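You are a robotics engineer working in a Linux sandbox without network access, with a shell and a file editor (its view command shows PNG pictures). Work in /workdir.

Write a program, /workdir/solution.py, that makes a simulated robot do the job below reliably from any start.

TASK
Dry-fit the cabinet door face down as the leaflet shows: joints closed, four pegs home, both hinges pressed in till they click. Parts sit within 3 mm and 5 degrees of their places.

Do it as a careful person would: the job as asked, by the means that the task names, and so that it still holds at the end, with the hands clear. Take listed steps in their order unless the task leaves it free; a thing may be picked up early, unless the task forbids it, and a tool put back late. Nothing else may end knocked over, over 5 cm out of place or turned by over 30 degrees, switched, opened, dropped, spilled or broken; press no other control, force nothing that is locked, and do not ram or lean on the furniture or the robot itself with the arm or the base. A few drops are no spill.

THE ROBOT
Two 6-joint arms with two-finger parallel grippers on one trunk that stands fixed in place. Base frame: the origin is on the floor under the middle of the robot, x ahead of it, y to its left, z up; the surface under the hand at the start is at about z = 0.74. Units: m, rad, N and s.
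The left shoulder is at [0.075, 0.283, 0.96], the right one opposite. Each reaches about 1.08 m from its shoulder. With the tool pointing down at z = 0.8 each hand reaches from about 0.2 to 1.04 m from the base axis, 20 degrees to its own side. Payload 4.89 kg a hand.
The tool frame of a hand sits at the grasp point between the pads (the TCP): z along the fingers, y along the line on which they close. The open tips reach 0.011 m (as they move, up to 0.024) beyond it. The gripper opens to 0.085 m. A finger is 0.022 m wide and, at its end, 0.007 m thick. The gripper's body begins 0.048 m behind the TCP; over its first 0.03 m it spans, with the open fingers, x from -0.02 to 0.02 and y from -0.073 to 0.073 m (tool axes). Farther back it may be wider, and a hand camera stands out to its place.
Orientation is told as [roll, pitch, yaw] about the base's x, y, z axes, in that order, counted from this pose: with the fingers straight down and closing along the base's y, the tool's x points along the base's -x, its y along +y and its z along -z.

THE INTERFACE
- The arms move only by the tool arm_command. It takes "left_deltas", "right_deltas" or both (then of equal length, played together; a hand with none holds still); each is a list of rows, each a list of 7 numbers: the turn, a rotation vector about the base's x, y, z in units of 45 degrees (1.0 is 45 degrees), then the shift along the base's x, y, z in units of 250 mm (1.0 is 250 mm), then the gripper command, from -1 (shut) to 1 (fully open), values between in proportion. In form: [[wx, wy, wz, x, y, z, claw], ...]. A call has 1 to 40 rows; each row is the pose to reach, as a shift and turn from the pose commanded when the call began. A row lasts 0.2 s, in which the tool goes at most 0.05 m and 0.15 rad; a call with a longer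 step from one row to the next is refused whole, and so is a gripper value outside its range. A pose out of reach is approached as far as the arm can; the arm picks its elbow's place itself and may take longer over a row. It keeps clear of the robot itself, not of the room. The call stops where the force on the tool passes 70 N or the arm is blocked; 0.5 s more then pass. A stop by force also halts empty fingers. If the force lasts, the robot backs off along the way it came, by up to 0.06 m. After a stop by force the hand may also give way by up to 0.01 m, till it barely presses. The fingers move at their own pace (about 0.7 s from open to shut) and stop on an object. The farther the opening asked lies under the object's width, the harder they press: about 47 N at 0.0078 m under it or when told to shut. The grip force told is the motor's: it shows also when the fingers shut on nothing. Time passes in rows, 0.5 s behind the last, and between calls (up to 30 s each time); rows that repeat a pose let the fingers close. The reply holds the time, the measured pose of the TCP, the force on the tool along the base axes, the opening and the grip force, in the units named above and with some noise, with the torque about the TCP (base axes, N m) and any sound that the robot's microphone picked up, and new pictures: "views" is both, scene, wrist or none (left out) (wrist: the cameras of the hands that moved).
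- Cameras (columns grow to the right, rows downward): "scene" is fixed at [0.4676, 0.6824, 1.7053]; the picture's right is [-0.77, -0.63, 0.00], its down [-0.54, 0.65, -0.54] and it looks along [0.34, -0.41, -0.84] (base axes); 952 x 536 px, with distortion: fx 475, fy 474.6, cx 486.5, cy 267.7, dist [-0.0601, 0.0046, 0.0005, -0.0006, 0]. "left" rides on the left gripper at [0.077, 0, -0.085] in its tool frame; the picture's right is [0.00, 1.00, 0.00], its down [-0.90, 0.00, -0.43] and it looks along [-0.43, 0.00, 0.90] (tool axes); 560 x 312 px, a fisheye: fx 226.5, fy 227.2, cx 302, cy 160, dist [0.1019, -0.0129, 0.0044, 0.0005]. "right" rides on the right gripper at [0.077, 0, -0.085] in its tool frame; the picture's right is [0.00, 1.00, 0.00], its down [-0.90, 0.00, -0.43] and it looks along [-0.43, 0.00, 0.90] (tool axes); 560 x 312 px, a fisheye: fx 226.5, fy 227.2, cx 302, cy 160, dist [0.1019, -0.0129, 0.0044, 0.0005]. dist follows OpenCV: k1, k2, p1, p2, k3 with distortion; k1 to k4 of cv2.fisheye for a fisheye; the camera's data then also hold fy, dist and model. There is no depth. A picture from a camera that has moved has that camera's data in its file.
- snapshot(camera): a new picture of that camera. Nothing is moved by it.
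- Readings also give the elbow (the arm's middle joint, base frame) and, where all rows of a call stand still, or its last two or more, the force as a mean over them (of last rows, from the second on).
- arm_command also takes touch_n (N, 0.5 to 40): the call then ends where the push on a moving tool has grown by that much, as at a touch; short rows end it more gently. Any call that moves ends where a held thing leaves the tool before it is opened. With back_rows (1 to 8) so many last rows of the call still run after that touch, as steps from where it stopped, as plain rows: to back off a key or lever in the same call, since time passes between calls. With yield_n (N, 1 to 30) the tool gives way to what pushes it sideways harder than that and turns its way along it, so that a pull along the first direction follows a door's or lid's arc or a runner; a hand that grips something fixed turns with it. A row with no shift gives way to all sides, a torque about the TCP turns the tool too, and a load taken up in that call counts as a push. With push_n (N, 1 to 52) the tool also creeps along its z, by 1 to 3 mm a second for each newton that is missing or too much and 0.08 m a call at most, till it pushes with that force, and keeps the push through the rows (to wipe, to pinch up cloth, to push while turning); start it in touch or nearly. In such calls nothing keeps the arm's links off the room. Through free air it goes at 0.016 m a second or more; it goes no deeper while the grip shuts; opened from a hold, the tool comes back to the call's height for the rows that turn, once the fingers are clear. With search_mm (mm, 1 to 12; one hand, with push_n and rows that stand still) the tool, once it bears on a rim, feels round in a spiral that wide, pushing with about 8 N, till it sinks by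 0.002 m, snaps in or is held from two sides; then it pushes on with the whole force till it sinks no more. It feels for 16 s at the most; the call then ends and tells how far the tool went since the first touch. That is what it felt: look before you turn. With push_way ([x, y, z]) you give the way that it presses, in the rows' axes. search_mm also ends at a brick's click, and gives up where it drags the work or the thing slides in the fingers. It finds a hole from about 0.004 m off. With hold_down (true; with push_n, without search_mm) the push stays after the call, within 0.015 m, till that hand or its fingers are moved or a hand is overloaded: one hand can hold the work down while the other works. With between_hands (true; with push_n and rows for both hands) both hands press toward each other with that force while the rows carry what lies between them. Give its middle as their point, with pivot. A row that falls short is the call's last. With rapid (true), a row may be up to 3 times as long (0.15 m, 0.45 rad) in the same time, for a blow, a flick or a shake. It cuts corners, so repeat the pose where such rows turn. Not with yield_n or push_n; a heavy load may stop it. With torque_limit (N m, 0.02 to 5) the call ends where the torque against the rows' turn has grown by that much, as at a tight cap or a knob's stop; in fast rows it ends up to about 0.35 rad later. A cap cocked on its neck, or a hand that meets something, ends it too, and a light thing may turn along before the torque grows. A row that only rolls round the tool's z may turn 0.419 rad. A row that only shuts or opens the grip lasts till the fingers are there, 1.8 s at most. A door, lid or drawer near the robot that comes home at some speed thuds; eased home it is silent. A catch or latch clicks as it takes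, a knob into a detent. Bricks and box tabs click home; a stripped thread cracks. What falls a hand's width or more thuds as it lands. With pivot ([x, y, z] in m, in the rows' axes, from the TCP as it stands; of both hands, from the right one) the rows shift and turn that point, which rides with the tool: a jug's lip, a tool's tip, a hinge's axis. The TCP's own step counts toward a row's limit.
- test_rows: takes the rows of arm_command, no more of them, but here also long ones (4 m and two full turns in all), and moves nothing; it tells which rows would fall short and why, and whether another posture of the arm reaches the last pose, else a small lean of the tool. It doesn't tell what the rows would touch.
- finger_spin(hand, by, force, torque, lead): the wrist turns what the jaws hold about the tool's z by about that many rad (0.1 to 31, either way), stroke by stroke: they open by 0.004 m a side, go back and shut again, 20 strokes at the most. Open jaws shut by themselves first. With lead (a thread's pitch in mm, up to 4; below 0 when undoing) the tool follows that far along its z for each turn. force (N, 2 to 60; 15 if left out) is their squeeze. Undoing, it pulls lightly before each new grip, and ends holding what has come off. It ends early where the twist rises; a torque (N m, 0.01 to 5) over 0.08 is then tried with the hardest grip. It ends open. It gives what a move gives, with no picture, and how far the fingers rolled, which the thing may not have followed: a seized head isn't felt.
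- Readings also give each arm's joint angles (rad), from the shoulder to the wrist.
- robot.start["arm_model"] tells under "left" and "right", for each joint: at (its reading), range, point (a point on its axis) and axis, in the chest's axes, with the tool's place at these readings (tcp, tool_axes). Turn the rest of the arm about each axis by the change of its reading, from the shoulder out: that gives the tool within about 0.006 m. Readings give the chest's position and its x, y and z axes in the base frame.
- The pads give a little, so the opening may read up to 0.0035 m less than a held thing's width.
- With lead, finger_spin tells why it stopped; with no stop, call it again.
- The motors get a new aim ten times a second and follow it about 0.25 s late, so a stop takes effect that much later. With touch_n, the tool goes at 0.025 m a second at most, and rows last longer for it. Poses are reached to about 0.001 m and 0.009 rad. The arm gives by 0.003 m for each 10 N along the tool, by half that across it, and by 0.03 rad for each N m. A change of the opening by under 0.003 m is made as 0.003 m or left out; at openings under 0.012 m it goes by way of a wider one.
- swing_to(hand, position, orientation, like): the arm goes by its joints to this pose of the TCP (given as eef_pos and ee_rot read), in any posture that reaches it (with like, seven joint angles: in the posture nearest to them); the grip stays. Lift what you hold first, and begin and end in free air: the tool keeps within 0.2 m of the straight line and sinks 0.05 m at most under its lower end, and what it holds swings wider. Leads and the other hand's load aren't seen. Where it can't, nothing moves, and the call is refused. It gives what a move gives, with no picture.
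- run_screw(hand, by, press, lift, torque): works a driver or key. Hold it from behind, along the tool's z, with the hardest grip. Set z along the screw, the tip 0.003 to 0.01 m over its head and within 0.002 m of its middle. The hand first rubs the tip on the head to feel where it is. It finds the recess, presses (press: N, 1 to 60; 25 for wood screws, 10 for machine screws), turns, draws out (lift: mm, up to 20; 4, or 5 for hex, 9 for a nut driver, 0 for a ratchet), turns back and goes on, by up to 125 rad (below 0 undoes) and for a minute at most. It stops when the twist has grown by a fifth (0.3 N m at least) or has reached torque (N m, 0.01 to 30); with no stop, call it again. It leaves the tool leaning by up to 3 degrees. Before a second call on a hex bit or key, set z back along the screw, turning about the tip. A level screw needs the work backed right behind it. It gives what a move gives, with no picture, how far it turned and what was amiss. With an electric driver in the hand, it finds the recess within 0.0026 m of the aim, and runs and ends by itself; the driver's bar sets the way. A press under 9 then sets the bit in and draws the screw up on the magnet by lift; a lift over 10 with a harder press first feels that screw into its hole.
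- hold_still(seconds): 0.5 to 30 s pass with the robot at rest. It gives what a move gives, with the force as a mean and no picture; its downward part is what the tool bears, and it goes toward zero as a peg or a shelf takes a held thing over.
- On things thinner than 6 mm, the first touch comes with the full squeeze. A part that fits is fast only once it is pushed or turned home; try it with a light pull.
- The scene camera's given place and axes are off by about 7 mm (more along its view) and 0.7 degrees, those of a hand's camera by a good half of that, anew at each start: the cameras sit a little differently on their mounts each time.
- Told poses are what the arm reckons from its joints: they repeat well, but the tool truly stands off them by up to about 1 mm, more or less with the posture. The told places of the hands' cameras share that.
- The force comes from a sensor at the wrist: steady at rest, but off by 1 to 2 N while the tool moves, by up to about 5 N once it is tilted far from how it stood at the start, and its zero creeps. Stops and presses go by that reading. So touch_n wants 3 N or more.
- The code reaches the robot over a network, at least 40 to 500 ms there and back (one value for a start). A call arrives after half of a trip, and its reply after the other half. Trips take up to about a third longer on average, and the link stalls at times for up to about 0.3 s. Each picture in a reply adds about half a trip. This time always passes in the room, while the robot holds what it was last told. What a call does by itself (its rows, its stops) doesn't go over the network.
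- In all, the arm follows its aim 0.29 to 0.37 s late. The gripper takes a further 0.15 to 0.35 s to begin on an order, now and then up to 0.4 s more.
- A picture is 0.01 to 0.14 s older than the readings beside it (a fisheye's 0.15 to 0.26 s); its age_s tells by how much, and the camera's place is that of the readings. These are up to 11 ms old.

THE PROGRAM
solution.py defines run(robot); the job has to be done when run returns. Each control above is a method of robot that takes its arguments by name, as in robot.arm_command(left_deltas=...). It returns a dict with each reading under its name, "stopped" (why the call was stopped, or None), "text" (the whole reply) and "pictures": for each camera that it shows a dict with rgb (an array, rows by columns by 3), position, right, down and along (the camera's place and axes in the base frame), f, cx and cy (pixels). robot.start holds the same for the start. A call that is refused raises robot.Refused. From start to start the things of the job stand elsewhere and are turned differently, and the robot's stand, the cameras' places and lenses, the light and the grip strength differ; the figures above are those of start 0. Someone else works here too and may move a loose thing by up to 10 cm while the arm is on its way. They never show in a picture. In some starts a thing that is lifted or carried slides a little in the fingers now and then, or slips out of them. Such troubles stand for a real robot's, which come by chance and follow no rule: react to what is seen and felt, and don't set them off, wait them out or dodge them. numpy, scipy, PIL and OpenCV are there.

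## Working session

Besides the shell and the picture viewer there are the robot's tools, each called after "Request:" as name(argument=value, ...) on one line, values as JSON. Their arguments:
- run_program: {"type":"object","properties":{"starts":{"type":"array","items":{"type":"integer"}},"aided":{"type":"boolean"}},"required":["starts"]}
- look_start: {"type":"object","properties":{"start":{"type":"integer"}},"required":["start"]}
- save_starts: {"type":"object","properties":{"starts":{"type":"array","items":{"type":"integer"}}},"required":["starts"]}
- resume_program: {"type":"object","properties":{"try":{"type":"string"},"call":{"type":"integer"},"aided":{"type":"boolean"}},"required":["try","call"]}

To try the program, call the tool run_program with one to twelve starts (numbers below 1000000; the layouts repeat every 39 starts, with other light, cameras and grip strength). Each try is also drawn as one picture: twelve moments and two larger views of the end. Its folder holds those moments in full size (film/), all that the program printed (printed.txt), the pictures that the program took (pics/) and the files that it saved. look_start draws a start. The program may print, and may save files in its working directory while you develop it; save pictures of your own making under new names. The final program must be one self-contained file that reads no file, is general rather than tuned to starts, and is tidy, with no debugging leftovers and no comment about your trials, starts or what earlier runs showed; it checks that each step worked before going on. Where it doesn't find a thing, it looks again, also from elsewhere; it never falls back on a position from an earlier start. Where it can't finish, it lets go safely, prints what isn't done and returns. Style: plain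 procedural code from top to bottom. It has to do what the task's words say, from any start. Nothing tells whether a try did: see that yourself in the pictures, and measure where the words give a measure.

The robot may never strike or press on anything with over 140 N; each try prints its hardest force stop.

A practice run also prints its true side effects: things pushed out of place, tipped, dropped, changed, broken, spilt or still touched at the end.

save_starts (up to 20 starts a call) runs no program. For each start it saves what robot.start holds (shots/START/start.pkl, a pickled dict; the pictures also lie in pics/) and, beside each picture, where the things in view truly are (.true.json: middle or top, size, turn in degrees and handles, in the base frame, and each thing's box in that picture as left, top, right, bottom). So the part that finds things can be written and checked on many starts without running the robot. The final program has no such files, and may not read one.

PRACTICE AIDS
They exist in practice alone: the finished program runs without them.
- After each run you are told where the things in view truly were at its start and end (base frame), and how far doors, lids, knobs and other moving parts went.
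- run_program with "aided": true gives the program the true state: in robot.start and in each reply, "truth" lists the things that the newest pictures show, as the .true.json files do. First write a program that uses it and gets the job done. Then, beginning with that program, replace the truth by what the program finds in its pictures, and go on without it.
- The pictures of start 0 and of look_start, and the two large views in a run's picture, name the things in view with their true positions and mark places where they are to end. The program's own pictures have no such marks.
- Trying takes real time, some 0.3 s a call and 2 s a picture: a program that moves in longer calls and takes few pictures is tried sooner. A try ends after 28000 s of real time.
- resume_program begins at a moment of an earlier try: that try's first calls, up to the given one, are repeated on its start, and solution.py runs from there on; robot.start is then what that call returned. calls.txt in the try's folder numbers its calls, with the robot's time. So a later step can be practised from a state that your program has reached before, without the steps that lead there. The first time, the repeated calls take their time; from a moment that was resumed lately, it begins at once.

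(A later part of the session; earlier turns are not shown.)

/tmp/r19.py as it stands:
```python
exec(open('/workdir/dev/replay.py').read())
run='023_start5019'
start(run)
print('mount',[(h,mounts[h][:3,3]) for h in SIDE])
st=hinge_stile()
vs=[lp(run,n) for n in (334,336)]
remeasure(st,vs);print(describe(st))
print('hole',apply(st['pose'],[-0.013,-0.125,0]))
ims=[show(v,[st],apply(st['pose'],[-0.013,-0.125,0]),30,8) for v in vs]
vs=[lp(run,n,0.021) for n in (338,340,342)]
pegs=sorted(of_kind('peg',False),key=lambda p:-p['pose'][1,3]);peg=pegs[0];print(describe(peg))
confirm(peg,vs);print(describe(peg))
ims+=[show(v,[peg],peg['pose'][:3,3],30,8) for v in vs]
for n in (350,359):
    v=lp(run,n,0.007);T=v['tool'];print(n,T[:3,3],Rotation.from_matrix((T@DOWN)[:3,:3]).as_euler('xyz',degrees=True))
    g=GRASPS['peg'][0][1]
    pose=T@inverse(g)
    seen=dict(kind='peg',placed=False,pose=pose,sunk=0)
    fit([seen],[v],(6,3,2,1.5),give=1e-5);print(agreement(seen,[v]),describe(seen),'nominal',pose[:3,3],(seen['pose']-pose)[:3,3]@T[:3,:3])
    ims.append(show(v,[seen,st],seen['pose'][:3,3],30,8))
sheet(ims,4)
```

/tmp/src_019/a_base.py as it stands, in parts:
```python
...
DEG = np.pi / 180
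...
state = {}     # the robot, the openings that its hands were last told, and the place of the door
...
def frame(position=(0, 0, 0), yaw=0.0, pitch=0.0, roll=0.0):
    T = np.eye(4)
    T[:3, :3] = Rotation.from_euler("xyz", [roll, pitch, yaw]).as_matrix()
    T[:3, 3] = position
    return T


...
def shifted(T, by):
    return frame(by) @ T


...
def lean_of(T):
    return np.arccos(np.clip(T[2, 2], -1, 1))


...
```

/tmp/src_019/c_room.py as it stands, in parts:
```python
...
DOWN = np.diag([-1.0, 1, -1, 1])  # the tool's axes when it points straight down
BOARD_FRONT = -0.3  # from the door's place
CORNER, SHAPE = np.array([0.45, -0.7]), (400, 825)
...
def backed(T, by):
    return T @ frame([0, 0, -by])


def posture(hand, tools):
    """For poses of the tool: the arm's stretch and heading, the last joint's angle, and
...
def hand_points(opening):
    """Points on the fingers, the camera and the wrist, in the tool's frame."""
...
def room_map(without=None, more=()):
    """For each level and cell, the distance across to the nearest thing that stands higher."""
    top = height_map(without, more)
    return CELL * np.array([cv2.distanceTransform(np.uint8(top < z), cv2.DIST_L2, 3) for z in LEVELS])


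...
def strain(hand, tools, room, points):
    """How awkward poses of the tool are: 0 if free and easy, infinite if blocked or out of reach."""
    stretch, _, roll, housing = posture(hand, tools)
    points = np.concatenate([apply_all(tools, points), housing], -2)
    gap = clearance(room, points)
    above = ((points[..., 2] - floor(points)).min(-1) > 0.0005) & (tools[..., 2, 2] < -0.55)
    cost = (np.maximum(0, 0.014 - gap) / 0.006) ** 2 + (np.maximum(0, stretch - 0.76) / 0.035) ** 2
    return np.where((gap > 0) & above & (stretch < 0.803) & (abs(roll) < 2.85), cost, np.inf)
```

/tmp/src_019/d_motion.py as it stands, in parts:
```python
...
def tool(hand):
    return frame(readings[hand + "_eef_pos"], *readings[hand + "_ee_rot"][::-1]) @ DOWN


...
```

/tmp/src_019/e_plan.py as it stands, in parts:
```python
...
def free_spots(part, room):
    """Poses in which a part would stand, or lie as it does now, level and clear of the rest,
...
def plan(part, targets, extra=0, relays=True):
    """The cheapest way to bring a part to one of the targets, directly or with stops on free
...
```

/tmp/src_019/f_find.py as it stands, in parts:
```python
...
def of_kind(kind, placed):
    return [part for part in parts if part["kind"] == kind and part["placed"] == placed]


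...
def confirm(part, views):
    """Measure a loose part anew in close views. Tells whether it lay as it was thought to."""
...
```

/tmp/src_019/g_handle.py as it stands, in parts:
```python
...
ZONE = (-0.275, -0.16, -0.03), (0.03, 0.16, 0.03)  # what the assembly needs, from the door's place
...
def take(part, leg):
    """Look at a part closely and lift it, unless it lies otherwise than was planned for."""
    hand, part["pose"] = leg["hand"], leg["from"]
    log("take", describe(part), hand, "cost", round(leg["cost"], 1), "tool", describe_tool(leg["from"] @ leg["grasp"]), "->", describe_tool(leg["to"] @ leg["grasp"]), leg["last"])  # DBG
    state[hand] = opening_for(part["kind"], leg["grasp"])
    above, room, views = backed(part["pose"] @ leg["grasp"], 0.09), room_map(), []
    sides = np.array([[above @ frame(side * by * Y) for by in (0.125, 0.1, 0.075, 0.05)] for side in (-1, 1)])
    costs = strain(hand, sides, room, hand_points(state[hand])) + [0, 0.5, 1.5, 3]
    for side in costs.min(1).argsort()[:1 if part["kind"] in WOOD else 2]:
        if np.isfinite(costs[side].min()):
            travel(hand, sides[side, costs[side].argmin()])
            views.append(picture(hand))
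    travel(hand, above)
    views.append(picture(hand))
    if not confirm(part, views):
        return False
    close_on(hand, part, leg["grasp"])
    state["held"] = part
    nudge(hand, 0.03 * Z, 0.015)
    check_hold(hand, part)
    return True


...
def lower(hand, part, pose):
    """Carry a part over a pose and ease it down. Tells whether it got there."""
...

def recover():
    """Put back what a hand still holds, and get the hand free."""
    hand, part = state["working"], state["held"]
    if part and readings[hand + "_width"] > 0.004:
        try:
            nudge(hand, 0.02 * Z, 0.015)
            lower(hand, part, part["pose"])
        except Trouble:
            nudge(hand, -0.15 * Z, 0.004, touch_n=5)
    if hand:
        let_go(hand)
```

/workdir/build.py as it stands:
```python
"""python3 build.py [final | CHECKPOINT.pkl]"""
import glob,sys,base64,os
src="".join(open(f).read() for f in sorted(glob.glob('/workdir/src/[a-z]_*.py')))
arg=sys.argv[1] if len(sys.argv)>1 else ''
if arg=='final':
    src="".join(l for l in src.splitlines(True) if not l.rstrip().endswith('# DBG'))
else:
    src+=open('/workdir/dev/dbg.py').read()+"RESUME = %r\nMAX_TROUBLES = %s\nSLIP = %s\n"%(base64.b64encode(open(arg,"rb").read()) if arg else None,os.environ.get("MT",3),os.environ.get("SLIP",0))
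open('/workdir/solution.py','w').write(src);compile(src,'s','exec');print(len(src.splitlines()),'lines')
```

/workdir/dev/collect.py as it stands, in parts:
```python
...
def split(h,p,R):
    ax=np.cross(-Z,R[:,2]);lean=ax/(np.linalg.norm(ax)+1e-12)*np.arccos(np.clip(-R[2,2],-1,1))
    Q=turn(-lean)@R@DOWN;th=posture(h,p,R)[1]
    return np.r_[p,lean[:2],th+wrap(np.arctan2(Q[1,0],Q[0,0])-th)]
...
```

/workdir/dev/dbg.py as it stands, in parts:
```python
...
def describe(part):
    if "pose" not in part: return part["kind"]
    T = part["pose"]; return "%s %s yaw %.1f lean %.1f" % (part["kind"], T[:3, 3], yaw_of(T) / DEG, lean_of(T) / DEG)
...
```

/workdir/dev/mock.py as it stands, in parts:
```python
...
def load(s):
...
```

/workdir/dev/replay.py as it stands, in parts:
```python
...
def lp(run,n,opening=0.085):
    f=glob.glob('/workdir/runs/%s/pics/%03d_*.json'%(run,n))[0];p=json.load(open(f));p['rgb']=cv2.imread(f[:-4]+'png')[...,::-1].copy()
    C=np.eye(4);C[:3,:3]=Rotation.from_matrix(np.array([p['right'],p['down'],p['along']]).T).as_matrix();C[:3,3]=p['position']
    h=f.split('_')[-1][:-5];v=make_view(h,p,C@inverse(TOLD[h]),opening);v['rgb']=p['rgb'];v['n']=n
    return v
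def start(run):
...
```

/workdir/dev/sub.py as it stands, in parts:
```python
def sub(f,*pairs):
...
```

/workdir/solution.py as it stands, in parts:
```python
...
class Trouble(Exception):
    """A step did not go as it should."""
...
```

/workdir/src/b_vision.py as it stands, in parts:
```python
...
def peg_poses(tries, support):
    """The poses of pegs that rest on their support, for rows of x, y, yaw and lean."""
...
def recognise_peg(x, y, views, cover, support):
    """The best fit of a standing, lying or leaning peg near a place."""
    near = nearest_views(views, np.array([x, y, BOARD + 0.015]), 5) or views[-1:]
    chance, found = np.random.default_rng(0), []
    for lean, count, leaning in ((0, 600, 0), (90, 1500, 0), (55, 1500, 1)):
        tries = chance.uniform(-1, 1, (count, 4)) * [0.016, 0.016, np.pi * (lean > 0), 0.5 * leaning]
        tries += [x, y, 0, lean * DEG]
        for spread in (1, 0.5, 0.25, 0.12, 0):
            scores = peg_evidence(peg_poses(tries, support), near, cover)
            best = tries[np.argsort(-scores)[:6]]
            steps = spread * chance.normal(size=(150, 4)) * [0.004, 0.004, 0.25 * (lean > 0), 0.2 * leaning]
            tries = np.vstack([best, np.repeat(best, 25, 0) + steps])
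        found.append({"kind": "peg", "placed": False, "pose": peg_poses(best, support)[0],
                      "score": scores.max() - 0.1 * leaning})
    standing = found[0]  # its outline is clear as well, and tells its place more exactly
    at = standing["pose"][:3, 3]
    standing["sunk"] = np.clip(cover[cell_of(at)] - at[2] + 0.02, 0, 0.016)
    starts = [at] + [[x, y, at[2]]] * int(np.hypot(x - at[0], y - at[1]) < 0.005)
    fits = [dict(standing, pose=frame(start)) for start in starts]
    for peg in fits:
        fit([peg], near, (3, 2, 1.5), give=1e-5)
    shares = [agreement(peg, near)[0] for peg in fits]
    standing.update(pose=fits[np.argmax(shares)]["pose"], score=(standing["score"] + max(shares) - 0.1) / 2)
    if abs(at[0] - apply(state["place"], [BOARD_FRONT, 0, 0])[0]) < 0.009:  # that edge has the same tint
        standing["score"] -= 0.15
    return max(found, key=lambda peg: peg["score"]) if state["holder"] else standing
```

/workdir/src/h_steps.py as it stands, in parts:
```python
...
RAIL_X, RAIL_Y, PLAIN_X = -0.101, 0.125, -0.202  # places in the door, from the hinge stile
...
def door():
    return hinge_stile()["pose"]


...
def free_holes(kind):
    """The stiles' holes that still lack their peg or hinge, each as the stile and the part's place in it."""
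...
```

View /tmp/a.png

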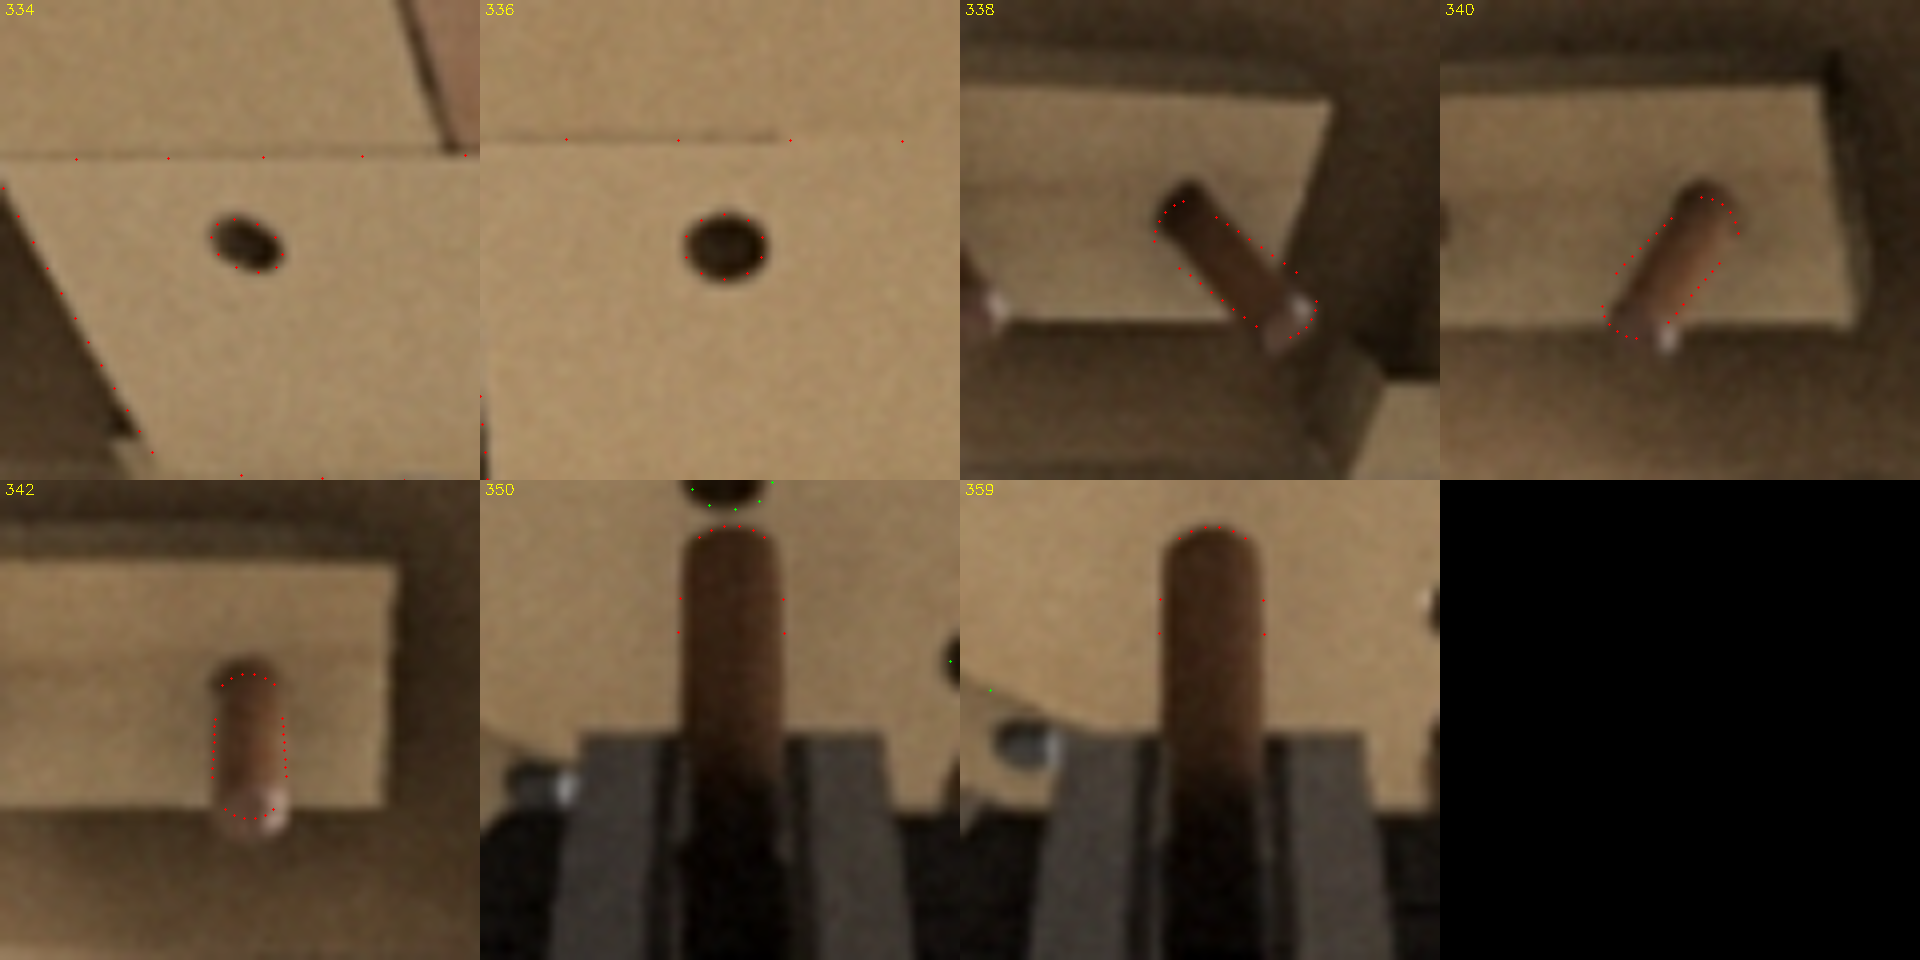

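```bash
cd /workdir; grep -h "confirm peg" runs/01[5-9]*/trace.txt runs/020*/trace.txt | awk '{for(i=1;i<=NF;i++) if($i=="lean") print int($(i+1)/10)*10}' | sort -n | uniq -c; echo; grep "confirm peg\|found.*peg" runs/01[5-9]*/trace.txt runs/020*/trace.txt | awk '{for(i=1;i<=NF;i++) if($i=="lean" && $(i+1)>1 && $(i+1)<50) print}' | cut -c1-200 | head -40; ls /tmp/*.py | head -80; cat dev/sub.py
```

```text
    198 0
      1 30
      2 40
      2 60
      8 90

runs/015_start122/trace.txt:## [500 1013s] found 0.54 peg [ 0.7876 -0.0504  0.7786] yaw 70.2 lean 28.1
runs/015_start122/trace.txt:## [560 1157s] found 0.56 peg [ 0.7877 -0.0483  0.7753] yaw 72.7 lean 29.8
runs/015_start122/trace.txt:## [620 1303s] found 0.48 peg [ 0.7663 -0.0457  0.7691] yaw 3.6 lean 20.7
runs/015_start122/trace.txt:## [637 1360s] confirm peg 0.31 peg [ 0.7695 -0.0431  0.7668] yaw 71.8 lean 40.7 moved [ 3.1  2.6 -2.3] -1.43deg
runs/015_start122/trace.txt:## [802 1736s] found 0.6 peg [ 0.7888 -0.0474  0.7694] yaw 65.3 lean 8.6
runs/015_start122/trace.txt:## [888 1944s] found 0.43 peg [ 0.7657 -0.0456  0.7694] yaw 9.8 lean 11.3
runs/015_start125/trace.txt:## [429 972s] confirm peg 0.73 peg [ 0.9008 -0.1112  0.7694] yaw 0.5 lean 8.1 moved [ 0.3 -0.3  0.4] 0.62deg
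runs/015_start126/trace.txt:## [400 789s] confirm peg 0.76 peg [ 0.8998 -0.1509  0.7694] yaw -3.3 lean 8.2 moved [-0.3  0.4  0.4] -3.30deg
runs/015_start126/trace.txt:## [815 1666s] found 0.47 peg [0.9105 0.5348 0.7933] yaw 7.4 lean 47.0
runs/015_start126/trace.txt:## [843 1736s] confirm peg 0.39 peg [0.9205 0.5293 0.7824] yaw -37.6 lean 39.4 moved [14.3 -0.9 -1.6] -22.95deg
runs/015_start126/trace.txt:## [896 1832s] found 0.43 peg [0.911  0.5358 0.7943] yaw -4.4 lean 41.8
runs/015_start126/trace.txt:## [1060 2181s] found 0.43 peg [0.9137 0.5368 0.7954] yaw -10.1 lean 35.3
runs/015_start126/trace.txt:## [1087 2250s] confirm peg 0.38 peg [0.9227 0.5407 0.7793] yaw -70.2 lean 40.0 moved [ 8.6  4.7 -6.4] 9.74deg
runs/016_start175/trace.txt:## [311 658s] found 0.68 peg [ 0.9154 -0.1665  0.7705] yaw 8.3 lean 8.4
runs/016_start175/trace.txt:## [311 658s] found 0.61 peg [ 0.9145 -0.2055  0.7707] yaw -10.1 lean 12.5
runs/016_start175/trace.txt:## [377 816s] found 0.66 peg [0.5837 0.6139 0.7723] yaw -97.6 lean 4.8
runs/016_start175/trace.txt:## [377 816s] found 0.63 peg [ 0.9152 -0.1665  0.7706] yaw -27.5 lean 10.2
runs/016_start175/trace.txt:## [377 816s] found 0.6 peg [ 0.9142 -0.2055  0.7707] yaw -12.5 lean 14.4
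runs/016_start175/trace.txt:## [434 948s] found 0.66 peg [1.1503 0.2881 0.7563] yaw 24.9 lean 48.1
runs/016_start175/trace.txt:## [434 948s] found 0.59 peg [ 0.9139 -0.2061  0.7708] yaw 22.4 lean 16.1
runs/016_start175/trace.txt:## [434 948s] found 0.59 peg [ 0.9158 -0.1255  0.7705] yaw 38.1 lean 7.8
runs/016_start175/trace.txt:## [491 1081s] found 0.67 peg [ 0.9147 -0.2067  0.7706] yaw -19.4 lean 11.8
runs/016_start175/trace.txt:## [491 1081s] found 0.62 peg [ 0.9155 -0.1661  0.7706] yaw 7.9 lean 10.2
runs/016_start175/trace.txt:## [491 1081s] found 0.6 peg [ 0.916  -0.1259  0.7742] yaw 13.2 lean 4.0
runs/016_start175/trace.txt:## [491 1081s] found 0.58 peg [ 0.9134 -0.2457  0.7709] yaw 15.8 lean 18.7
runs/016_start175/trace.txt:## [547 1212s] found 0.64 peg [0.5825 0.6116 0.7719] yaw 62.5 lean 1.5
runs/016_start175/trace.txt:## [547 1212s] found 0.61 peg [ 0.9142 -0.2067  0.7707] yaw 5.5 lean 13.6
runs/016_start175/trace.txt:## [603 1343s] found 0.69 peg [ 0.9163 -0.2064  0.7694] yaw -45.6 lean 7.8
runs/016_start175/trace.txt:## [660 1477s] found 0.65 peg [ 0.9152 -0.2454  0.7705] yaw 7.1 lean 8.9
runs/019_start179/trace.txt:## [394 816s] confirm peg 0.74 peg [ 0.9002 -0.1508  0.7682] yaw -1.6 lean 8.7 moved [-0.1  0.2 -0.8] -1.70deg
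runs/020_start191/trace.txt:## [359 703s] confirm peg 0.74 peg [ 0.8999 -0.1612  0.7694] yaw -5.6 lean 8.1 moved [ 0.5 -0.4  0.4] -5.71deg
/tmp/e.py
/tmp/e1.py
/tmp/final_021.py
/tmp/final_022.py
/tmp/m.py
/tmp/p.py
/tmp/r.py
/tmp/r19.py
/tmp/s5010.py
/tmp/solution_009.py
/tmp/t.py
/tmp/t1.py
/tmp/v1.py
def sub(f,*pairs):
    f='/workdir/src/'+f;s=open(f).read()
    for a,b in pairs:
        if isinstance(a,tuple):
            i=s.index(a[0]);j=s.index(a[1],i) if a[1] else len(s);s=s[:i]+b+s[j:]
        else:
            assert s.count(a)==1,(f,a,s.count(a));s=s.replace(a,b)
    open(f,'w').write(s)
```

```bash
cd /workdir; python3 - <<'E'
import glob,json,os,numpy as np
fs=sorted(glob.glob('runs/023_start5012/pics/*.json'),key=lambda f:int(os.path.basename(f).split('_')[0]))
out=[]
for f in fs[3:]:
    p=json.load(open(f));b=os.path.basename(f)[:-5]
    out.append("%s(%.2f,%.2f,%.2f)"%(b.replace('_left','L').replace('_right','R'),*p['position']))
print(' '.join(out[95:]))
E
```

```text
482L(0.83,0.16,0.93) 484L(0.80,0.11,0.91) 488L(0.80,0.25,0.92) 490L(0.92,0.47,0.92) 492L(0.86,0.36,0.92) 499L(0.80,0.11,0.91) 513L(0.98,0.51,0.99) 515L(0.79,0.49,0.87) 517L(0.87,0.50,0.92) 520L(0.83,0.68,0.94) 522L(0.96,0.67,0.95) 529L(0.59,0.67,1.10) 532L(0.59,0.44,1.11) 534L(0.59,0.20,1.10) 536L(0.74,0.20,1.10) 538L(0.74,0.44,1.10) 540L(0.74,0.67,1.10) 543R(0.59,-0.05,1.10) 545R(0.59,-0.24,1.10) 547R(0.59,-0.43,1.10) 549R(0.74,-0.43,1.10) 551R(0.74,-0.24,1.10) 553R(0.74,-0.05,1.10) 556L(0.77,0.11,0.95) 559L(0.64,0.18,0.95) 561L(0.77,0.25,0.95) 567L(0.77,0.11,0.95) 569L(0.64,0.18,0.95) 571L(0.77,0.25,0.95) 573L(0.84,0.68,0.94) 575L(0.96,0.67,0.95) 582L(0.59,0.65,1.10) 584L(0.59,0.42,1.10) 586L(0.59,0.18,1.11) 588L(0.74,0.18,1.10) 590L(0.74,0.42,1.10) 593L(0.74,0.65,1.10) 596R(0.59,-0.07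,1.10) 598R(0.59,-0.26,1.10) 600R(0.59,-0.45,1.10) 602R(0.74,-0.45,1.10) 604R(0.74,-0.26,1.10) 606R(0.74,-0.07,1.10) 609L(0.77,0.11,0.95) 611L(0.64,0.18,0.95) 613L(0.77,0.25,0.95) 616L(0.98,0.51,0.99) 618L(0.79,0.49,0.87) 620L(0.87,0.50,0.92) 623L(0.83,0.69,0.94) 625L(0.96,0.67,0.95) 632L(0.58,0.66,1.11) 634L(0.58,0.43,1.11) 636L(0.58,0.19,1.11) 638L(0.74,0.19,1.10) 640L(0.74,0.43,1.10) 642L(0.74,0.66,1.10) 645R(0.58,-0.06,1.10) 647R(0.58,-0.25,1.10) 649R(0.58,-0.44,1.10) 651R(0.74,-0.44,1.10) 654R(0.74,-0.25,1.10) 656R(0.74,-0.06,1.10) 659L(0.77,0.11,0.95) 661L(0.64,0.18,0.95) 663L(0.77,0.25,0.95) 665L(0.98,0.51,0.99) 667L(0.79,0.49,0.87) 669L(0.87,0.50,0.92) 672L(0.83,0.69,0.93) 674L(0.95,0.68,0.95) 682L(0.59,0.67,1.10) 684L(0.59,0.44,1.10) 686L(0.59,0.20,1.11) 688L(0.74,0.20,1.10) 690L(0.74,0.44,1.10) 692L(0.74,0.67,1.10) 695R(0.59,-0.05,1.10) 697R(0.59,-0.24,1.10) 699R(0.59,-0.43,1.10) 701R(0.74,-0.43,1.10) 703R(0.74,-0.24,1.10) 705R(0.74,-0.05,1.10) 708L(0.77,0.11,0.95) 711L(0.64,0.18,0.95) 713L(0.77,0.25,0.95) 715L(0.83,0.68,0.94) 717L(0.96,0.67,0.95) 719L(0.83,0.69,0.93) 721L(0.95,0.67,0.95) 732L(0.68,0.64,0.94) 734L(0.55,0.43,0.94) 736L(0.62,0.53,0.95) 748L(0.82,0.20,0.93) 750L(0.82,0.25,0.93) 753L(0.81,0.29,0.92) 755L(0.93,0.48,0.92) 757L(0.88,0.39,0.92) 764L(0.79,0.25,0.91) 778L(0.77,0.11,0.95) 780L(0.64,0.18,0.95) 783L(0.77,0.25,0.95)
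```

```bash
cd /workdir; export OMP_NUM_THREADS=1 OPENBLAS_NUM_THREADS=1; ls dev; sed -n 1,200p dev/mock.py | cut -c1-220; sed -n 465,480p runs/023_start5012/calls.txt
```

```text
collect.py
crop.py
dbg.py
exp_drop.py
explib.py
geo1.py
geo2.py
geo3.py
mock.py
mont.py
mos.py
motion0.py
p_peg.py
plot_layouts.py
replay.py
sub.py
surveys.py
t_cal.py
t_common.py
t_conf.py
t_drop.py
t_drop2.py
t_fence.py
t_fing.py
t_fl.py
t_gap.py
t_hand.py
t_hinge.py
t_id.py
t_ident.py
t_model.py
t_pad.py
t_pad2.py
t_peg.py
t_pegs.py
t_plan.py
t_shift.py
t_spot.py
t_stand.py
t_v.py
t_why.py
t_wood.py
t_x.py
vis0.py
import sys,glob,json,time,os
os.chdir('/tmp')
for f in sorted(glob.glob('/workdir/src/[a-z]_*.py')): exec(compile(open(f).read(),f,'exec'))
exec(open('/workdir/dev/dbg.py').read());RESUME=None;MAX_TROUBLES=0;SLIP=0
V=os.environ.get('V');LOG=[]
def log(*a):
    LOG.append(a)
    if V or a[0]=='awkward travel' or (a[0]=='take' and (a[4]>9 or (a[1][:3]=='peg' and not a[-1]))): print('   ',*a)
checkpoint=lambda k:None;trace=lambda *a:None
class Bot:
    class Refused(Exception): pass
    def __init__(s):
        s.start={};s.rows=0;s.calls=0
        for h in SIDE: s.start.update({h+'_eef_pos':[.58,.32*SIDE[h],1.04],h+'_ee_rot':[0,0,0],h+'_width':.085,h+'_contact_force':[0,0,0]})
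    def arm_command(s,**k):
        h=[x for x in SIDE if x+'_deltas' in k][0];rows=np.array(k[h+'_deltas']);T=tool(h);s.rows+=len(rows);s.calls+=1
        assert len(rows)<=40
        P=np.vstack([np.zeros(7),rows])
        assert np.linalg.norm(np.diff(P[:,3:6],axis=0),axis=1).max()*.25<=.05
        assert max(np.linalg.norm(turn_vector(turn(a[:3]*45*DEG)@turn(b[:3]*45*DEG).T)) for a,b in zip(P,P[1:]))<=.15
        T[:3,3]+=rows[-1,3:6]*.25;T[:3,:3]=turn(rows[-1,:3]*45*DEG)@T[:3,:3]
        w=state[h] or CUR[1]
        return {'stopped':None,'text':'',h+'_eef_pos':T[:3,3],h+'_ee_rot':Rotation.from_matrix((T@DOWN)[:3,:3]).as_euler('xyz'),h+'_width':w}
CUR=[None,0];PICS=[0]
def picture(h): PICS[0]+=1
def confirm(p,v): CUR[0]=p['kind'];return True
def remeasure(p,v):
    if 'place' in p: p['pose']=door()@p['place']
def press(hand,*a):
    state['sounds']='snap'
    for p in parts:
        if p['placed'] and not p['home']: move(hand,p['pose']@p['grasp'])
def survey(*a): pass
def overview(): pass
def look_at_load(*a): pass
_co=close_on
def close_on(h,p,g): CUR[1]=width(p['kind'],g);_co(h,p,g)
KN={'grooved rail':'rail','beadboard plank':'plank','cup hinge':'hinge','plain stile':'plain stile'}
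def load(s):
    t=json.load(open(f'/workdir/shots/{s}/pics/000_scene.true.json'));t=t if isinstance(t,list) else t['things']
    b=[o for o in t if o['name']=='door parts board'][0]['centre']
    state['place']=frame([b[0]+.125,b[1],.768]);parts[:]=[dict(kind='hinge stile',pose=state['place'],placed=True,home=True,place=np.eye(4))]
    state['leaflet']=state['place']
    for o in t:
        k=KN.get(o['name'])
        if not k: continue
        yaw=(o['yaw']+(0 if k=='rail' else 90))*DEG
        if k=='hinge':
            T=frame(o['centre'],yaw,-o['tilt']*DEG);q=apply(T,[(-.0185,-.03,-.026),(-.0185,.03,-.026)]);d=np.diff(floor(q))[0]
            if o['tilt']>45: T=T@frame(yaw=-1.3*d/.06)
        else:
            best=None
            for az in np.arange(0,360,10)*DEG:
                T=frame(o['centre'],yaw);T[:3,:3]=turn(np.array([np.cos(az),np.sin(az),0])*o['tilt']*DEG)@T[:3,:3];T=T@frame([0,0,WOOD[k][2]/2])
                q=apply(T,body(k));c=(q[:,2]-floor(q)).min()
                if best is None or c>best[0]: best=(c,T)
            T=best[1]
        parts.append(dict(kind=k,pose=T,placed=False))
    for i in range(4): parts.append(dict(kind='peg',pose=state['place']@frame([0,-.2-.04*i,.001]),placed=False))
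    state['holder']=[state['place']@frame([0,-.2-.04*i,0]) for i in range(4)]
for s in map(int,sys.argv[1:]):
    parts.clear();LOG.clear();PICS[0]=0;t0=time.time();b=Bot()
    FITS['hinge stile']=lambda:load(s);state.clear()
    run(b)
    T=[l for l in LOG if l[0]=='take']
    print(s,'takes',len(T),'maxcost',max(l[4] for l in T),'calls',b.calls,'rows',b.rows,'pics',PICS[0],'cpu',round(time.time()-t0),flush=True)
465 970.2 s snapshot
466 972.6 s arm_command
467 972.8 s snapshot
468 983.4 s arm_command
469 986.1 s arm_command
470 986.3 s snapshot
471 988.6 s arm_command
472 988.8 s snapshot
473 990.8 s arm_command
474 991.9 s arm_command
475 993.5 s arm_command
476 994.8 s arm_command
477 996.5 s arm_command
478 1000.6 s arm_command
479 1000.8 s snapshot
480 1003.6 s arm_command
```

```bash
cd /workdir; export OMP_NUM_THREADS=1 OPENBLAS_NUM_THREADS=1; cat > /tmp/r12.py <<'E'
exec(open('/workdir/dev/replay.py').read())
run='023_start5012'
_l=log;log=lambda *a:None
start(run)
log=_l
def put(kind,places):
    for p,T in zip(of_kind(kind,False),places): p.update(pose=door()@T,place=T,placed=True,home=True)
put('rail',[frame([RAIL_X,s*RAIL_Y,0],s*90*DEG) for s in (-1,1)])
put('plank',[frame([-.05*k,0,0]) for k in (1,2,3)])
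put('plain stile',[frame([PLAIN_X,0,0],np.pi)])
for p,(st,T) in zip(of_kind('peg',False),free_holes('peg')): p.update(pose=st['pose']@T,place=T,stile=st,placed=True,home=True)
h=min(of_kind('hinge',False),key=lambda p:p['pose'][1,3]);st,T=free_holes('hinge')[0];h.update(pose=st['pose']@T,place=T,stile=st,placed=True,home=True)
part=of_kind('hinge',False)[0];print(describe(part))
st,T=free_holes('hinge')[0]
def show_leg(leg):
    G=leg['from']@leg['grasp']
    print('cost',round(leg['cost'],1),leg['hand'],G[:3,3],Rotation.from_matrix((G@DOWN)[:3,:3]).as_euler('xyz',degrees=True),'stretch',[round(float(posture('left',backed(G,b))[0]),4) for b in (0,.03,.07,.09)],'roll',posture('left',G)[2])
leg=plan(part,[st['pose']@T]);show_leg(leg)
for ns in ((520,522),(573,575),(623,625),(672,674),(715,717),(719,721)):
    vs=[lp(run,n,0.031) for n in ns]
    print(ns,[(v['tool'][:3,3],Rotation.from_matrix((v['tool']@DOWN)[:3,:3]).as_euler('xyz',degrees=True).round(1),round(float(posture('left',v['tool'])[0]),4)) for v in vs])
    keep_=part['pose'];print(confirm(part,vs))
    G=part['pose']@leg['grasp'];print('  after',[round(float(posture('left',backed(G,b))[0]),4) for b in (0,.03,.07,.09)],Rotation.from_matrix((G@DOWN)[:3,:3]).as_euler('xyz',degrees=True))
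    part['pose']=keep_
E
python3 /tmp/r12.py
```

```text
hinge [0.9748 0.5794 0.7595] yaw 77.8 lean 99.0
cost 12.3 left [0.9607 0.5806 0.7743] [-33.5388   1.5137  95.8888] stretch [0.687, 0.6694, 0.6473, 0.6369] roll 1.362023064018264
(520, 522) [(array([0.8326, 0.6032, 0.8582]), array([  4.9,  -2.8, -96.1]), 0.6805), (array([0.9567, 0.5904, 0.8694]), array([  4.9,  -2.8, -96.1]), 0.7999)]
confirm hinge 0.62 hinge [0.9746 0.5801 0.7595] yaw 78.4 lean 99.0 moved [-0.2  0.7  0. ] 0.59deg
True
  after [0.6868, 0.6691, 0.647, 0.6366] [-33.5388   1.5136  96.4831]
(573, 575) [(array([0.8342, 0.602 , 0.8586]), array([  4.4,  -2.1, -95.7]), 0.6826), (array([0.9581, 0.5901, 0.8683]), array([  4.7,  -2.2, -95.7]), 0.801)]
confirm hinge 0.63 hinge [0.9752 0.5806 0.7595] yaw 79.5 lean 99.0 moved [0.4 1.2 0. ] 1.68deg
True
  after [0.6873, 0.6696, 0.6474, 0.6369] [-33.5388   1.5136  97.5714]
(623, 625) [(array([0.8333, 0.6043, 0.8577]), array([  4.9,  -3. , -96.3]), 0.682), (array([0.9582, 0.5906, 0.8685]), array([  4.9,  -3.1, -96.3]), 0.8018)]
confirm hinge 0.6 hinge [0.9672 0.577  0.752 ] yaw -93.5 lean 104.0 moved [-7.6 -2.4 -7.5] -27.32degTraceback (most recent call last):
  File "/tmp/r12.py", line 22, in <module>
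    keep_=part['pose'];print(confirm(part,vs))
                             ~~~~~~~^^^^^^^^^
  File "/workdir/src/f_find.py", line 203, in confirm
    raise Trouble("a %s is not where it was" % kind)
Trouble: a hinge is not where it was
```

```bash
cd /workdir; export OMP_NUM_THREADS=1 OPENBLAS_NUM_THREADS=1; python3 - <<'E'
exec(open('dev/sub.py').read())
sub('b_vision.py',('''        found.append({"kind": "peg", "placed": False, "pose": peg_poses(best, support)[0],
                      "score": scores.max() - 0.1 * leaning})
''','''        pose = peg_poses(best, support)[0]
        if not leaning or lean_of(pose) > 20 * DEG:  # one that seems to lean less stands upright
            found.append({"kind": "peg", "placed": False, "pose": pose, "score": scores.max() - 0.1 * leaning})
'''))
sub('g_handle.py',('''    if not confirm(part, views):
        return False
''','''    if not confirm(part, views):
        return False
    goal = part["pose"] @ leg["grasp"]
    if posture(hand, np.array([goal, backed(goal, 0.07), shifted(goal, 0.04 * Z)]))[0].max() > REACH:
        return False
'''),
('''def recover():
''','''def refuge(hand, part):
    """Where a held part is best left: where it came from or, as a peg may roll, on a free spot nearby."""
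    if part["kind"] != "peg":
        return part["pose"]
    room = room_map(part, [(state["place"], ZONE)])
    spots, costs = free_spots(part, room)
    tools = spots @ part["grasp"]
    costs += strain(hand, tools, room, hand_points(0.021)) + 5 * np.linalg.norm((tools - tool(hand))[:, :3, 3], axis=1)
    return spots[costs.argmin()] if np.isfinite(costs).any() else part["pose"]


def recover():
'''),
('lower(hand, part, part["pose"])\n        except','lower(hand, part, refuge(hand, part))\n        except'))
sub('c_room.py',('(stretch < 0.803)','(stretch < REACH)'),('BOARD_FRONT = -0.3','REACH = 0.803  # the most that an arm is stretched\nBOARD_FRONT = -0.3'))
E
grep -n "0.803\|0\.805" src/*.py; cat dev/t_peg.py | head -40; cat dev/t_conf.py
```

```text
src/c_room.py:6:REACH = 0.803  # the most that an arm is stretched
src/d_motion.py:133:            routes.append((cost + 100 * max(0, stretch.max() - 0.805) + 5 * (abs(roll).max() > 3), stops[1:]))
exec(open('/workdir/dev/t_v.py').read())
import time
sys.path.insert(0,'/workdir/dev')
from surveys import surveys
first=sys.argv[1]=='first'
for run,n,ns in surveys('0[12][0469]*'):
    if first:
        if n!=48 or int(run.split('start')[1])%int(sys.argv[2])!=int(sys.argv[3]): continue
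    elif '%s:%d'%(run[-3:].lstrip('t'),n) not in sys.argv[1:]: continue
    t0=time.time()
    if first:
        k=[k for k in nums(run) if k>48][0];lv(run,k);vs=[lv(run,k,True) for k in ns];truth=[p['pose'] for p in parts if p['kind']=='peg'];state['holder']=[]
    else: vs=[lv(run,k) for k in ns];truth=[]
    parts[:]=[p for p in parts if p['placed'] or p['kind']!='peg']
    cover,support=peg_terrain()
    c=[T[:3,3] for T in peg_seats()]+[p for p in spot_pegs(vs) if 0.7<support[cell_of(p)]<BOARD+0.022][:25]
    res=[(recognise_peg(p[0],p[1],vs,cover,support),k) for k,p in enumerate(c)]
    keep=[]
    for r,k in sorted(res,key=lambda r:-r[0]['score']):
        if all(np.linalg.norm(r['pose'][:3,3]-q['pose'][:3,3])>0.01 for q,_ in keep): keep.append((r,k))
    m=4-len(of_kind('peg',True))
    if first: print(run[-3:],' | '.join('%.2f,%.2f %.1f'%(*r.get('both',(r['score'],-1)),1000*min(np.linalg.norm((r['pose']-T)[:3,3]) for T in truth)) for r,k in keep[:4][-2:]+keep[4:6]),'%.0fs'%(time.time()-t0),flush=True)
    else: print(run[-3:],n,'loose',m,' | '.join('%.2f%s (%.3f %.3f %.3f) %.0f'%(r['score'],'s'*bool(r.get('sunk')),*r['pose'][:3,3],lean_of(r['pose'])/DEG)+(' ||' if i==m-1 else '') for i,(r,k) in enumerate(keep[:m+1])),flush=True)
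"""replay the confirm calls of one kind"""
exec(open('/workdir/dev/t_v.py').read())
import re,time
kind=sys.argv[1];log=lambda *a:R.append(a)
for f in sorted(glob.glob('/workdir/runs/%s/trace.txt'%sys.argv[2])):
    run=f.split('/')[-2];ns=nums(run);last=0;out=[]
    for l in open(f):
        m=re.match(r'## \[(\d+) .*?\] (take|confirm) (\w+) (\S+)',l)
        if not m or m[3]!=kind: continue
        n=int(m[1])
        if n>1200: break
        if m[2]=='take': last=n;continue
        vs=[lv(run,k) for k in ns if last<k<=n][-3:]
        at=np.array([float(x) for x in re.search(r'%s \[(.*?)\]'%kind,l)[1].split()])
        p=min(of_kind(kind,False),key=lambda p:np.linalg.norm(p['pose'][:3,3]-at));R=[];b=p['pose']
        try: ok=confirm(p,vs)
        except Trouble: ok='X'
        T=p['pose']
        out.append('%d:%s>%.2f%s%s'%(n,m[4],R[0][2],'L'*int(lean_of(b)>0.1),'' if ok is True or ok is np.True_ else ' %s'%ok)+(' d%.1f'%(1000*np.linalg.norm(T[:3,3]-at)) if np.linalg.norm(T[:3,3]-at)>0.0006 else ''))
    print(run[-3:],' | '.join(out),flush=True)
```

```bash
cd /workdir; export OMP_NUM_THREADS=1 OPENBLAS_NUM_THREADS=1; (python3 /tmp/r19.py | tail -7 > /tmp/o1.txt; timeout 400 python3 dev/t_conf.py peg '019*' >> /tmp/o1.txt 2>&1) & (timeout 500 python3 dev/t_conf.py peg '020*' > /tmp/o2.txt 2>&1); wait; cat /tmp/o1.txt /tmp/o2.txt
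```

```text
peg [ 0.8997 -0.0706  0.769 ] yaw -0.2 lean 0.0
confirm peg 0.73 peg [ 0.8995 -0.0704  0.769 ] yaw 0.5 lean 0.0 moved [-0.2  0.2 -0. ] 0.74deg
peg [ 0.8995 -0.0704  0.769 ] yaw 0.5 lean 0.0
350 [0.8828 0.0034 0.8375] [ 0.1025 -9.6973 30.0626]
(np.float64(0.8333333333333334), 10) peg [0.883  0.0033 0.8064] yaw 30.1 lean 0.3 nominal [0.885  0.0047 0.8064] [ 0.0023 -0.0002 -0.0004]
359 [0.8863 0.005  0.8383] [ -0.3657 -10.2097  30.1309]
(np.float64(0.8333333333333334), 10) peg [0.8869 0.005  0.8073] yaw 30.1 lean 0.4 nominal [0.8888 0.0062 0.8073] [ 0.0022 -0.0002 -0.0004]
179 336:0.71>0.71 | 364:0.81>0.81 | 394:0.74>0.70 d0.9 | 434:0.79>0.80 | 486:0.85>0.85L
180 322:0.85>0.85 | 351:0.86>0.86 | 380:0.82>0.82 | 409:0.83>0.83
181 457:0.76>0.76 | 484:0.76>0.76 | 504:0.69>0.70 | 534:0.79>0.79 | 560:0.86>0.86
182 364:0.8>0.80 | 388:0.76>0.76 | 408:0.76>0.76 | 438:0.8>0.80 | 467:0.85>0.85
183 374:0.79>0.79 | 404:0.78>0.78 | 432:0.83>0.83 | 461:0.85>0.85
184 310:0.76>0.76 | 338:0.76>0.76 | 368:0.72>0.72 | 397:0.8>0.80
185 312:0.75>0.75 | 339:0.8>0.80 | 378:0.83>0.83 | 405:0.85>0.85
186 316:0.8>0.80 | 345:0.8>0.80 | 374:0.82>0.83 | 404:0.86>0.86
187 300:0.84>0.84 | 324:0.79>0.79 | 344:0.64>0.64 | 373:0.83>0.83 | 402:0.86>0.86
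188 412:0.78>0.78 | 437:0.75>0.75 | 457:0.65>0.64 d1.7 | 493:0.81>0.81 | 522:0.82>0.82
189 458:0.76>0.76 | 490:0.79>0.79 | 520:0.8>0.80 | 570:0.93>0.93L | 605:0.85>0.85
190 345:0.8>0.80 | 370:0.8>0.80 | 390:0.66>0.67 | 417:0.82>0.82 | 446:0.87>0.87
191 332:0.73>0.73 | 359:0.74>0.74 d1.1 | 380:0.6>0.60 | 410:0.77>0.77 | 439:0.81>0.82
192 333:0.8>0.80 | 358:0.78>0.78 | 378:0.67>0.67 | 409:0.82>0.82 | 438:0.82>0.82
193 335:0.74>0.74 | 358:0.76>0.76 | 378:0.68>0.71 | 431:0.78>0.78 | 459:0.8>0.81
194 367:0.79>0.79 | 392:0.85>0.85 | 412:0.65>0.65 | 442:0.85>0.85 | 472:0.87>0.87
195 354:0.79>0.79 | 384:0.84>0.84 | 414:0.86>0.86 | 444:0.84>0.84
196 405:0.77>0.77 | 434:0.8>0.81 | 464:0.81>0.81 | 493:0.84>0.84
197 302:0.75>0.75 | 332:0.78>0.78 | 362:0.77>0.77 | 391:0.83>0.83
198 370:0.79>0.79 | 395:0.75>0.76 | 415:0.73>0.73 | 561:0.64>0.65 | 588:0.81>0.81 | 617:0.87>0.87 | 668:0.57>0.57
199 335:0.73>0.73 | 364:0.74>0.74 | 390:0.81>0.81 | 416:0.82>0.84
200 338:0.76>0.76 | 367:0.83>0.84 | 397:0.86>0.86 | 426:0.85>0.85
201 400:0.78>0.78 | 425:0.79>0.79 | 445:0.63>0.63 | 477:0.76>0.76 | 506:0.86>0.86
202 346:0.8>0.80 | 377:0.77>0.79 | 407:0.75>0.75 | 436:0.82>0.83 | 578:0.86>0.86L
```

```bash
cd /workdir; export OMP_NUM_THREADS=1 OPENBLAS_NUM_THREADS=1; MT=8 python3 build.py; cat >> solution.py <<'E'
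_enter = enter; _n = [0]
def enter(hand, part, depth, least):
    _n[0] += 1
    if _n[0] in (1, 4): raise Trouble("injected: the hole for the peg is not to be found")
    return _enter(hand, part, depth, least)
E
python3 -c "compile(open('solution.py').read(),'s','exec')"
```

```text
1941 lines
```

Request:
run_program(starts=[5019,5012,5022])

```text
start 5019: the program ran to its end; ended at 1370 s after 669 calls; force stops 0; side effects: none; picture: runs/025_start5019/film.png
truly, at the start (base frame, m): plain stile middle [0.742, -0.301, 0.758], turned 13.0 degrees; grooved rail middle [0.638, -0.003, 0.758], turned -149.0 degrees; grooved rail middle [0.735, -0.17, 0.758], turned 90.0 degrees; beadboard plank middle [0.662, 0.267, 0.755], turned -47.0 degrees; beadboard plank middle [0.7, 0.42, 0.755], turned -174.0 degrees; beadboard plank middle [0.746, 0.517, 0.755], turned -174.0 degrees; walnut peg middle [0.9, -0.07, 0.769], turned -90.0 degrees; walnut peg middle [0.9, -0.11, 0.769], turned -90.0 degrees; walnut peg middle [0.9, -0.15, 0.769], turned -90.0 degrees; walnut peg middle [0.9, -0.19, 0.769], turned -90.0 degrees; cup hinge middle [0.835, 0.341, 0.761], turned -103.0 degrees; cup hinge middle [0.946, 0.465, 0.756], turned -66.0 degrees; door parts board middle [0.775, 0.13, 0.751], turned -90.0 degrees
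truly, at the end (base frame, m): plain stile middle [0.698, 0.13, 0.758], turned 90.0 degrees; grooved rail middle [0.799, 0.005, 0.758], turned 90.0 degrees; grooved rail middle [0.798, 0.255, 0.758], turned -90.0 degrees; beadboard plank middle [0.75, 0.13, 0.761], turned -90.0 degrees; beadboard plank middle [0.85, 0.13, 0.761], turned -90.0 degrees; beadboard plank middle [0.8, 0.13, 0.761], turned -90.0 degrees; walnut peg middle [0.887, 0.005, 0.772], turned -60.0 degrees; walnut peg middle [0.886, 0.255, 0.772], turned -88.0 degrees; walnut peg middle [0.711, 0.255, 0.772], turned -165.0 degrees; walnut peg middle [0.711, 0.005, 0.772], turned 92.0 degrees; cup hinge middle [0.903, 0.06, 0.795], turned -90.0 degrees; cup hinge middle [0.902, 0.2, 0.795], turned -90.0 degrees
Setback: injected: the hole for the peg is not to be found
Setback: injected: the hole for the peg is not to be found

start 5012: the program ran to its end; ended at 1699 s after 823 calls; force stops 0; side effects: none; picture: runs/025_start5012/film.png
truly, at the start (base frame, m): plain stile middle [0.775, -0.205, 0.758], turned 0.0 degrees; grooved rail middle [0.743, 0.006, 0.758], turned 129.0 degrees; grooved rail middle [0.735, -0.12, 0.758], turned 90.0 degrees; beadboard plank middle [0.636, 0.325, 0.755], turned -71.0 degrees; beadboard plank middle [0.735, 0.48, 0.755], turned 0.0 degrees; beadboard plank middle [0.705, 0.63, 0.754], turned 142.0 degrees; walnut peg middle [0.9, -0.02, 0.769], turned -90.0 degrees; walnut peg middle [0.9, -0.06, 0.769], turned -90.0 degrees; walnut peg middle [0.9, -0.1, 0.769], turned -90.0 degrees; walnut peg middle [0.9, -0.14, 0.769], turned -90.0 degrees; cup hinge middle [0.795, 0.391, 0.761], turned -155.0 degrees; cup hinge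 middle [0.964, 0.58, 0.756], turned 170.0 degrees; door parts board middle [0.775, 0.18, 0.751], turned -90.0 degrees; hinge stile middle [0.9, 0.18, 0.758], turned -90.0 degrees
truly, at the end (base frame, m): plain stile middle [0.698, 0.18, 0.758], turned 90.0 degrees; grooved rail middle [0.799, 0.055, 0.758], turned 90.0 degrees; grooved rail middle [0.799, 0.305, 0.758], turned -90.0 degrees; beadboard plank middle [0.75, 0.18, 0.761], turned -90.0 degrees; beadboard plank middle [0.85, 0.18, 0.761], turned 90.0 degrees; beadboard plank middle [0.8, 0.18, 0.761], turned 90.0 degrees; walnut peg middle [0.886, 0.054, 0.772], turned -75.0 degrees; walnut peg middle [0.887, 0.304, 0.772], turned -60.0 degrees; walnut peg middle [0.711, 0.305, 0.772], turned -90.0 degrees; walnut peg middle [0.711, 0.055, 0.772], turned -75.0 degrees; cup hinge middle [0.903, 0.109, 0.795], turned -90.0 degrees; cup hinge middle [0.903, 0.249, 0.795], turned -90.0 degrees
Setback: the plank does not enter its joint
Setback: injected: the hole for the peg is not to be found
Setback: injected: the hole for the peg is not to be found
Setback: there is no way to move the hinge

start 5022: the program ran to its end; ended at 1566 s after 686 calls; force stops 0; side effects: none; picture: runs/025_start5022/film.png
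truly, at the start (base frame, m): plain stile middle [0.874, -0.223, 0.756], turned 0.0 degrees; grooved rail middle [0.737, 0.114, 0.758], turned -49.0 degrees; grooved rail middle [0.735, -0.07, 0.758], turned 90.0 degrees; beadboard plank middle [0.741, 0.354, 0.755], turned -53.0 degrees; beadboard plank middle [0.735, 0.53, 0.755], turned 0.0 degrees; beadboard plank middle [0.735, 0.615, 0.755], turned 0.0 degrees; walnut peg middle [0.9, 0.03, 0.769], turned -90.0 degrees; walnut peg middle [0.9, -0.01, 0.769], turned -90.0 degrees; walnut peg middle [0.9, -0.05, 0.769], turned -90.0 degrees; walnut peg middle [0.9, -0.09, 0.769], turned -90.0 degrees; cup hinge middle [0.911, 0.554, 0.761], turned 110.0 degrees; cup hinge middle [0.933, 0.66, 0.757], turned -177.0 degrees; door parts board middle [0.775, 0.23, 0.751], turned -90.0 degrees; hinge stile middle [0.9, 0.23, 0.758], turned -90.0 degrees; cabinet door leaflet middle [1.065, 0.23, 0.873], turned -90.0 degrees
truly, at the end (base frame, m): plain stile middle [0.698, 0.229, 0.758], turned 90.0 degrees; grooved rail middle [0.798, 0.104, 0.758], turned 90.0 degrees; grooved rail middle [0.799, 0.354, 0.758], turned -90.0 degrees; beadboard plank middle [0.75, 0.229, 0.761], turned -90.0 degrees; beadboard plank middle [0.85, 0.229, 0.761], turned -90.0 degrees; beadboard plank middle [0.8, 0.229, 0.761], turned -90.0 degrees; walnut peg middle [0.886, 0.105, 0.772], turned -150.0 degrees; walnut peg middle [0.887, 0.355, 0.772], turned -75.0 degrees; walnut peg middle [0.712, 0.353, 0.772], turned -135.0 degrees; walnut peg middle [0.71, 0.104, 0.772], turned -61.0 degrees; cup hinge middle [0.903, 0.16, 0.795], turned -90.0 degrees; cup hinge middle [0.903, 0.3, 0.795], turned -90.0 degrees
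Setback: injected: the hole for the peg is not to be found
Setback: injected: the hole for the peg is not to be found
Setback: there is no way to move the hinge
```

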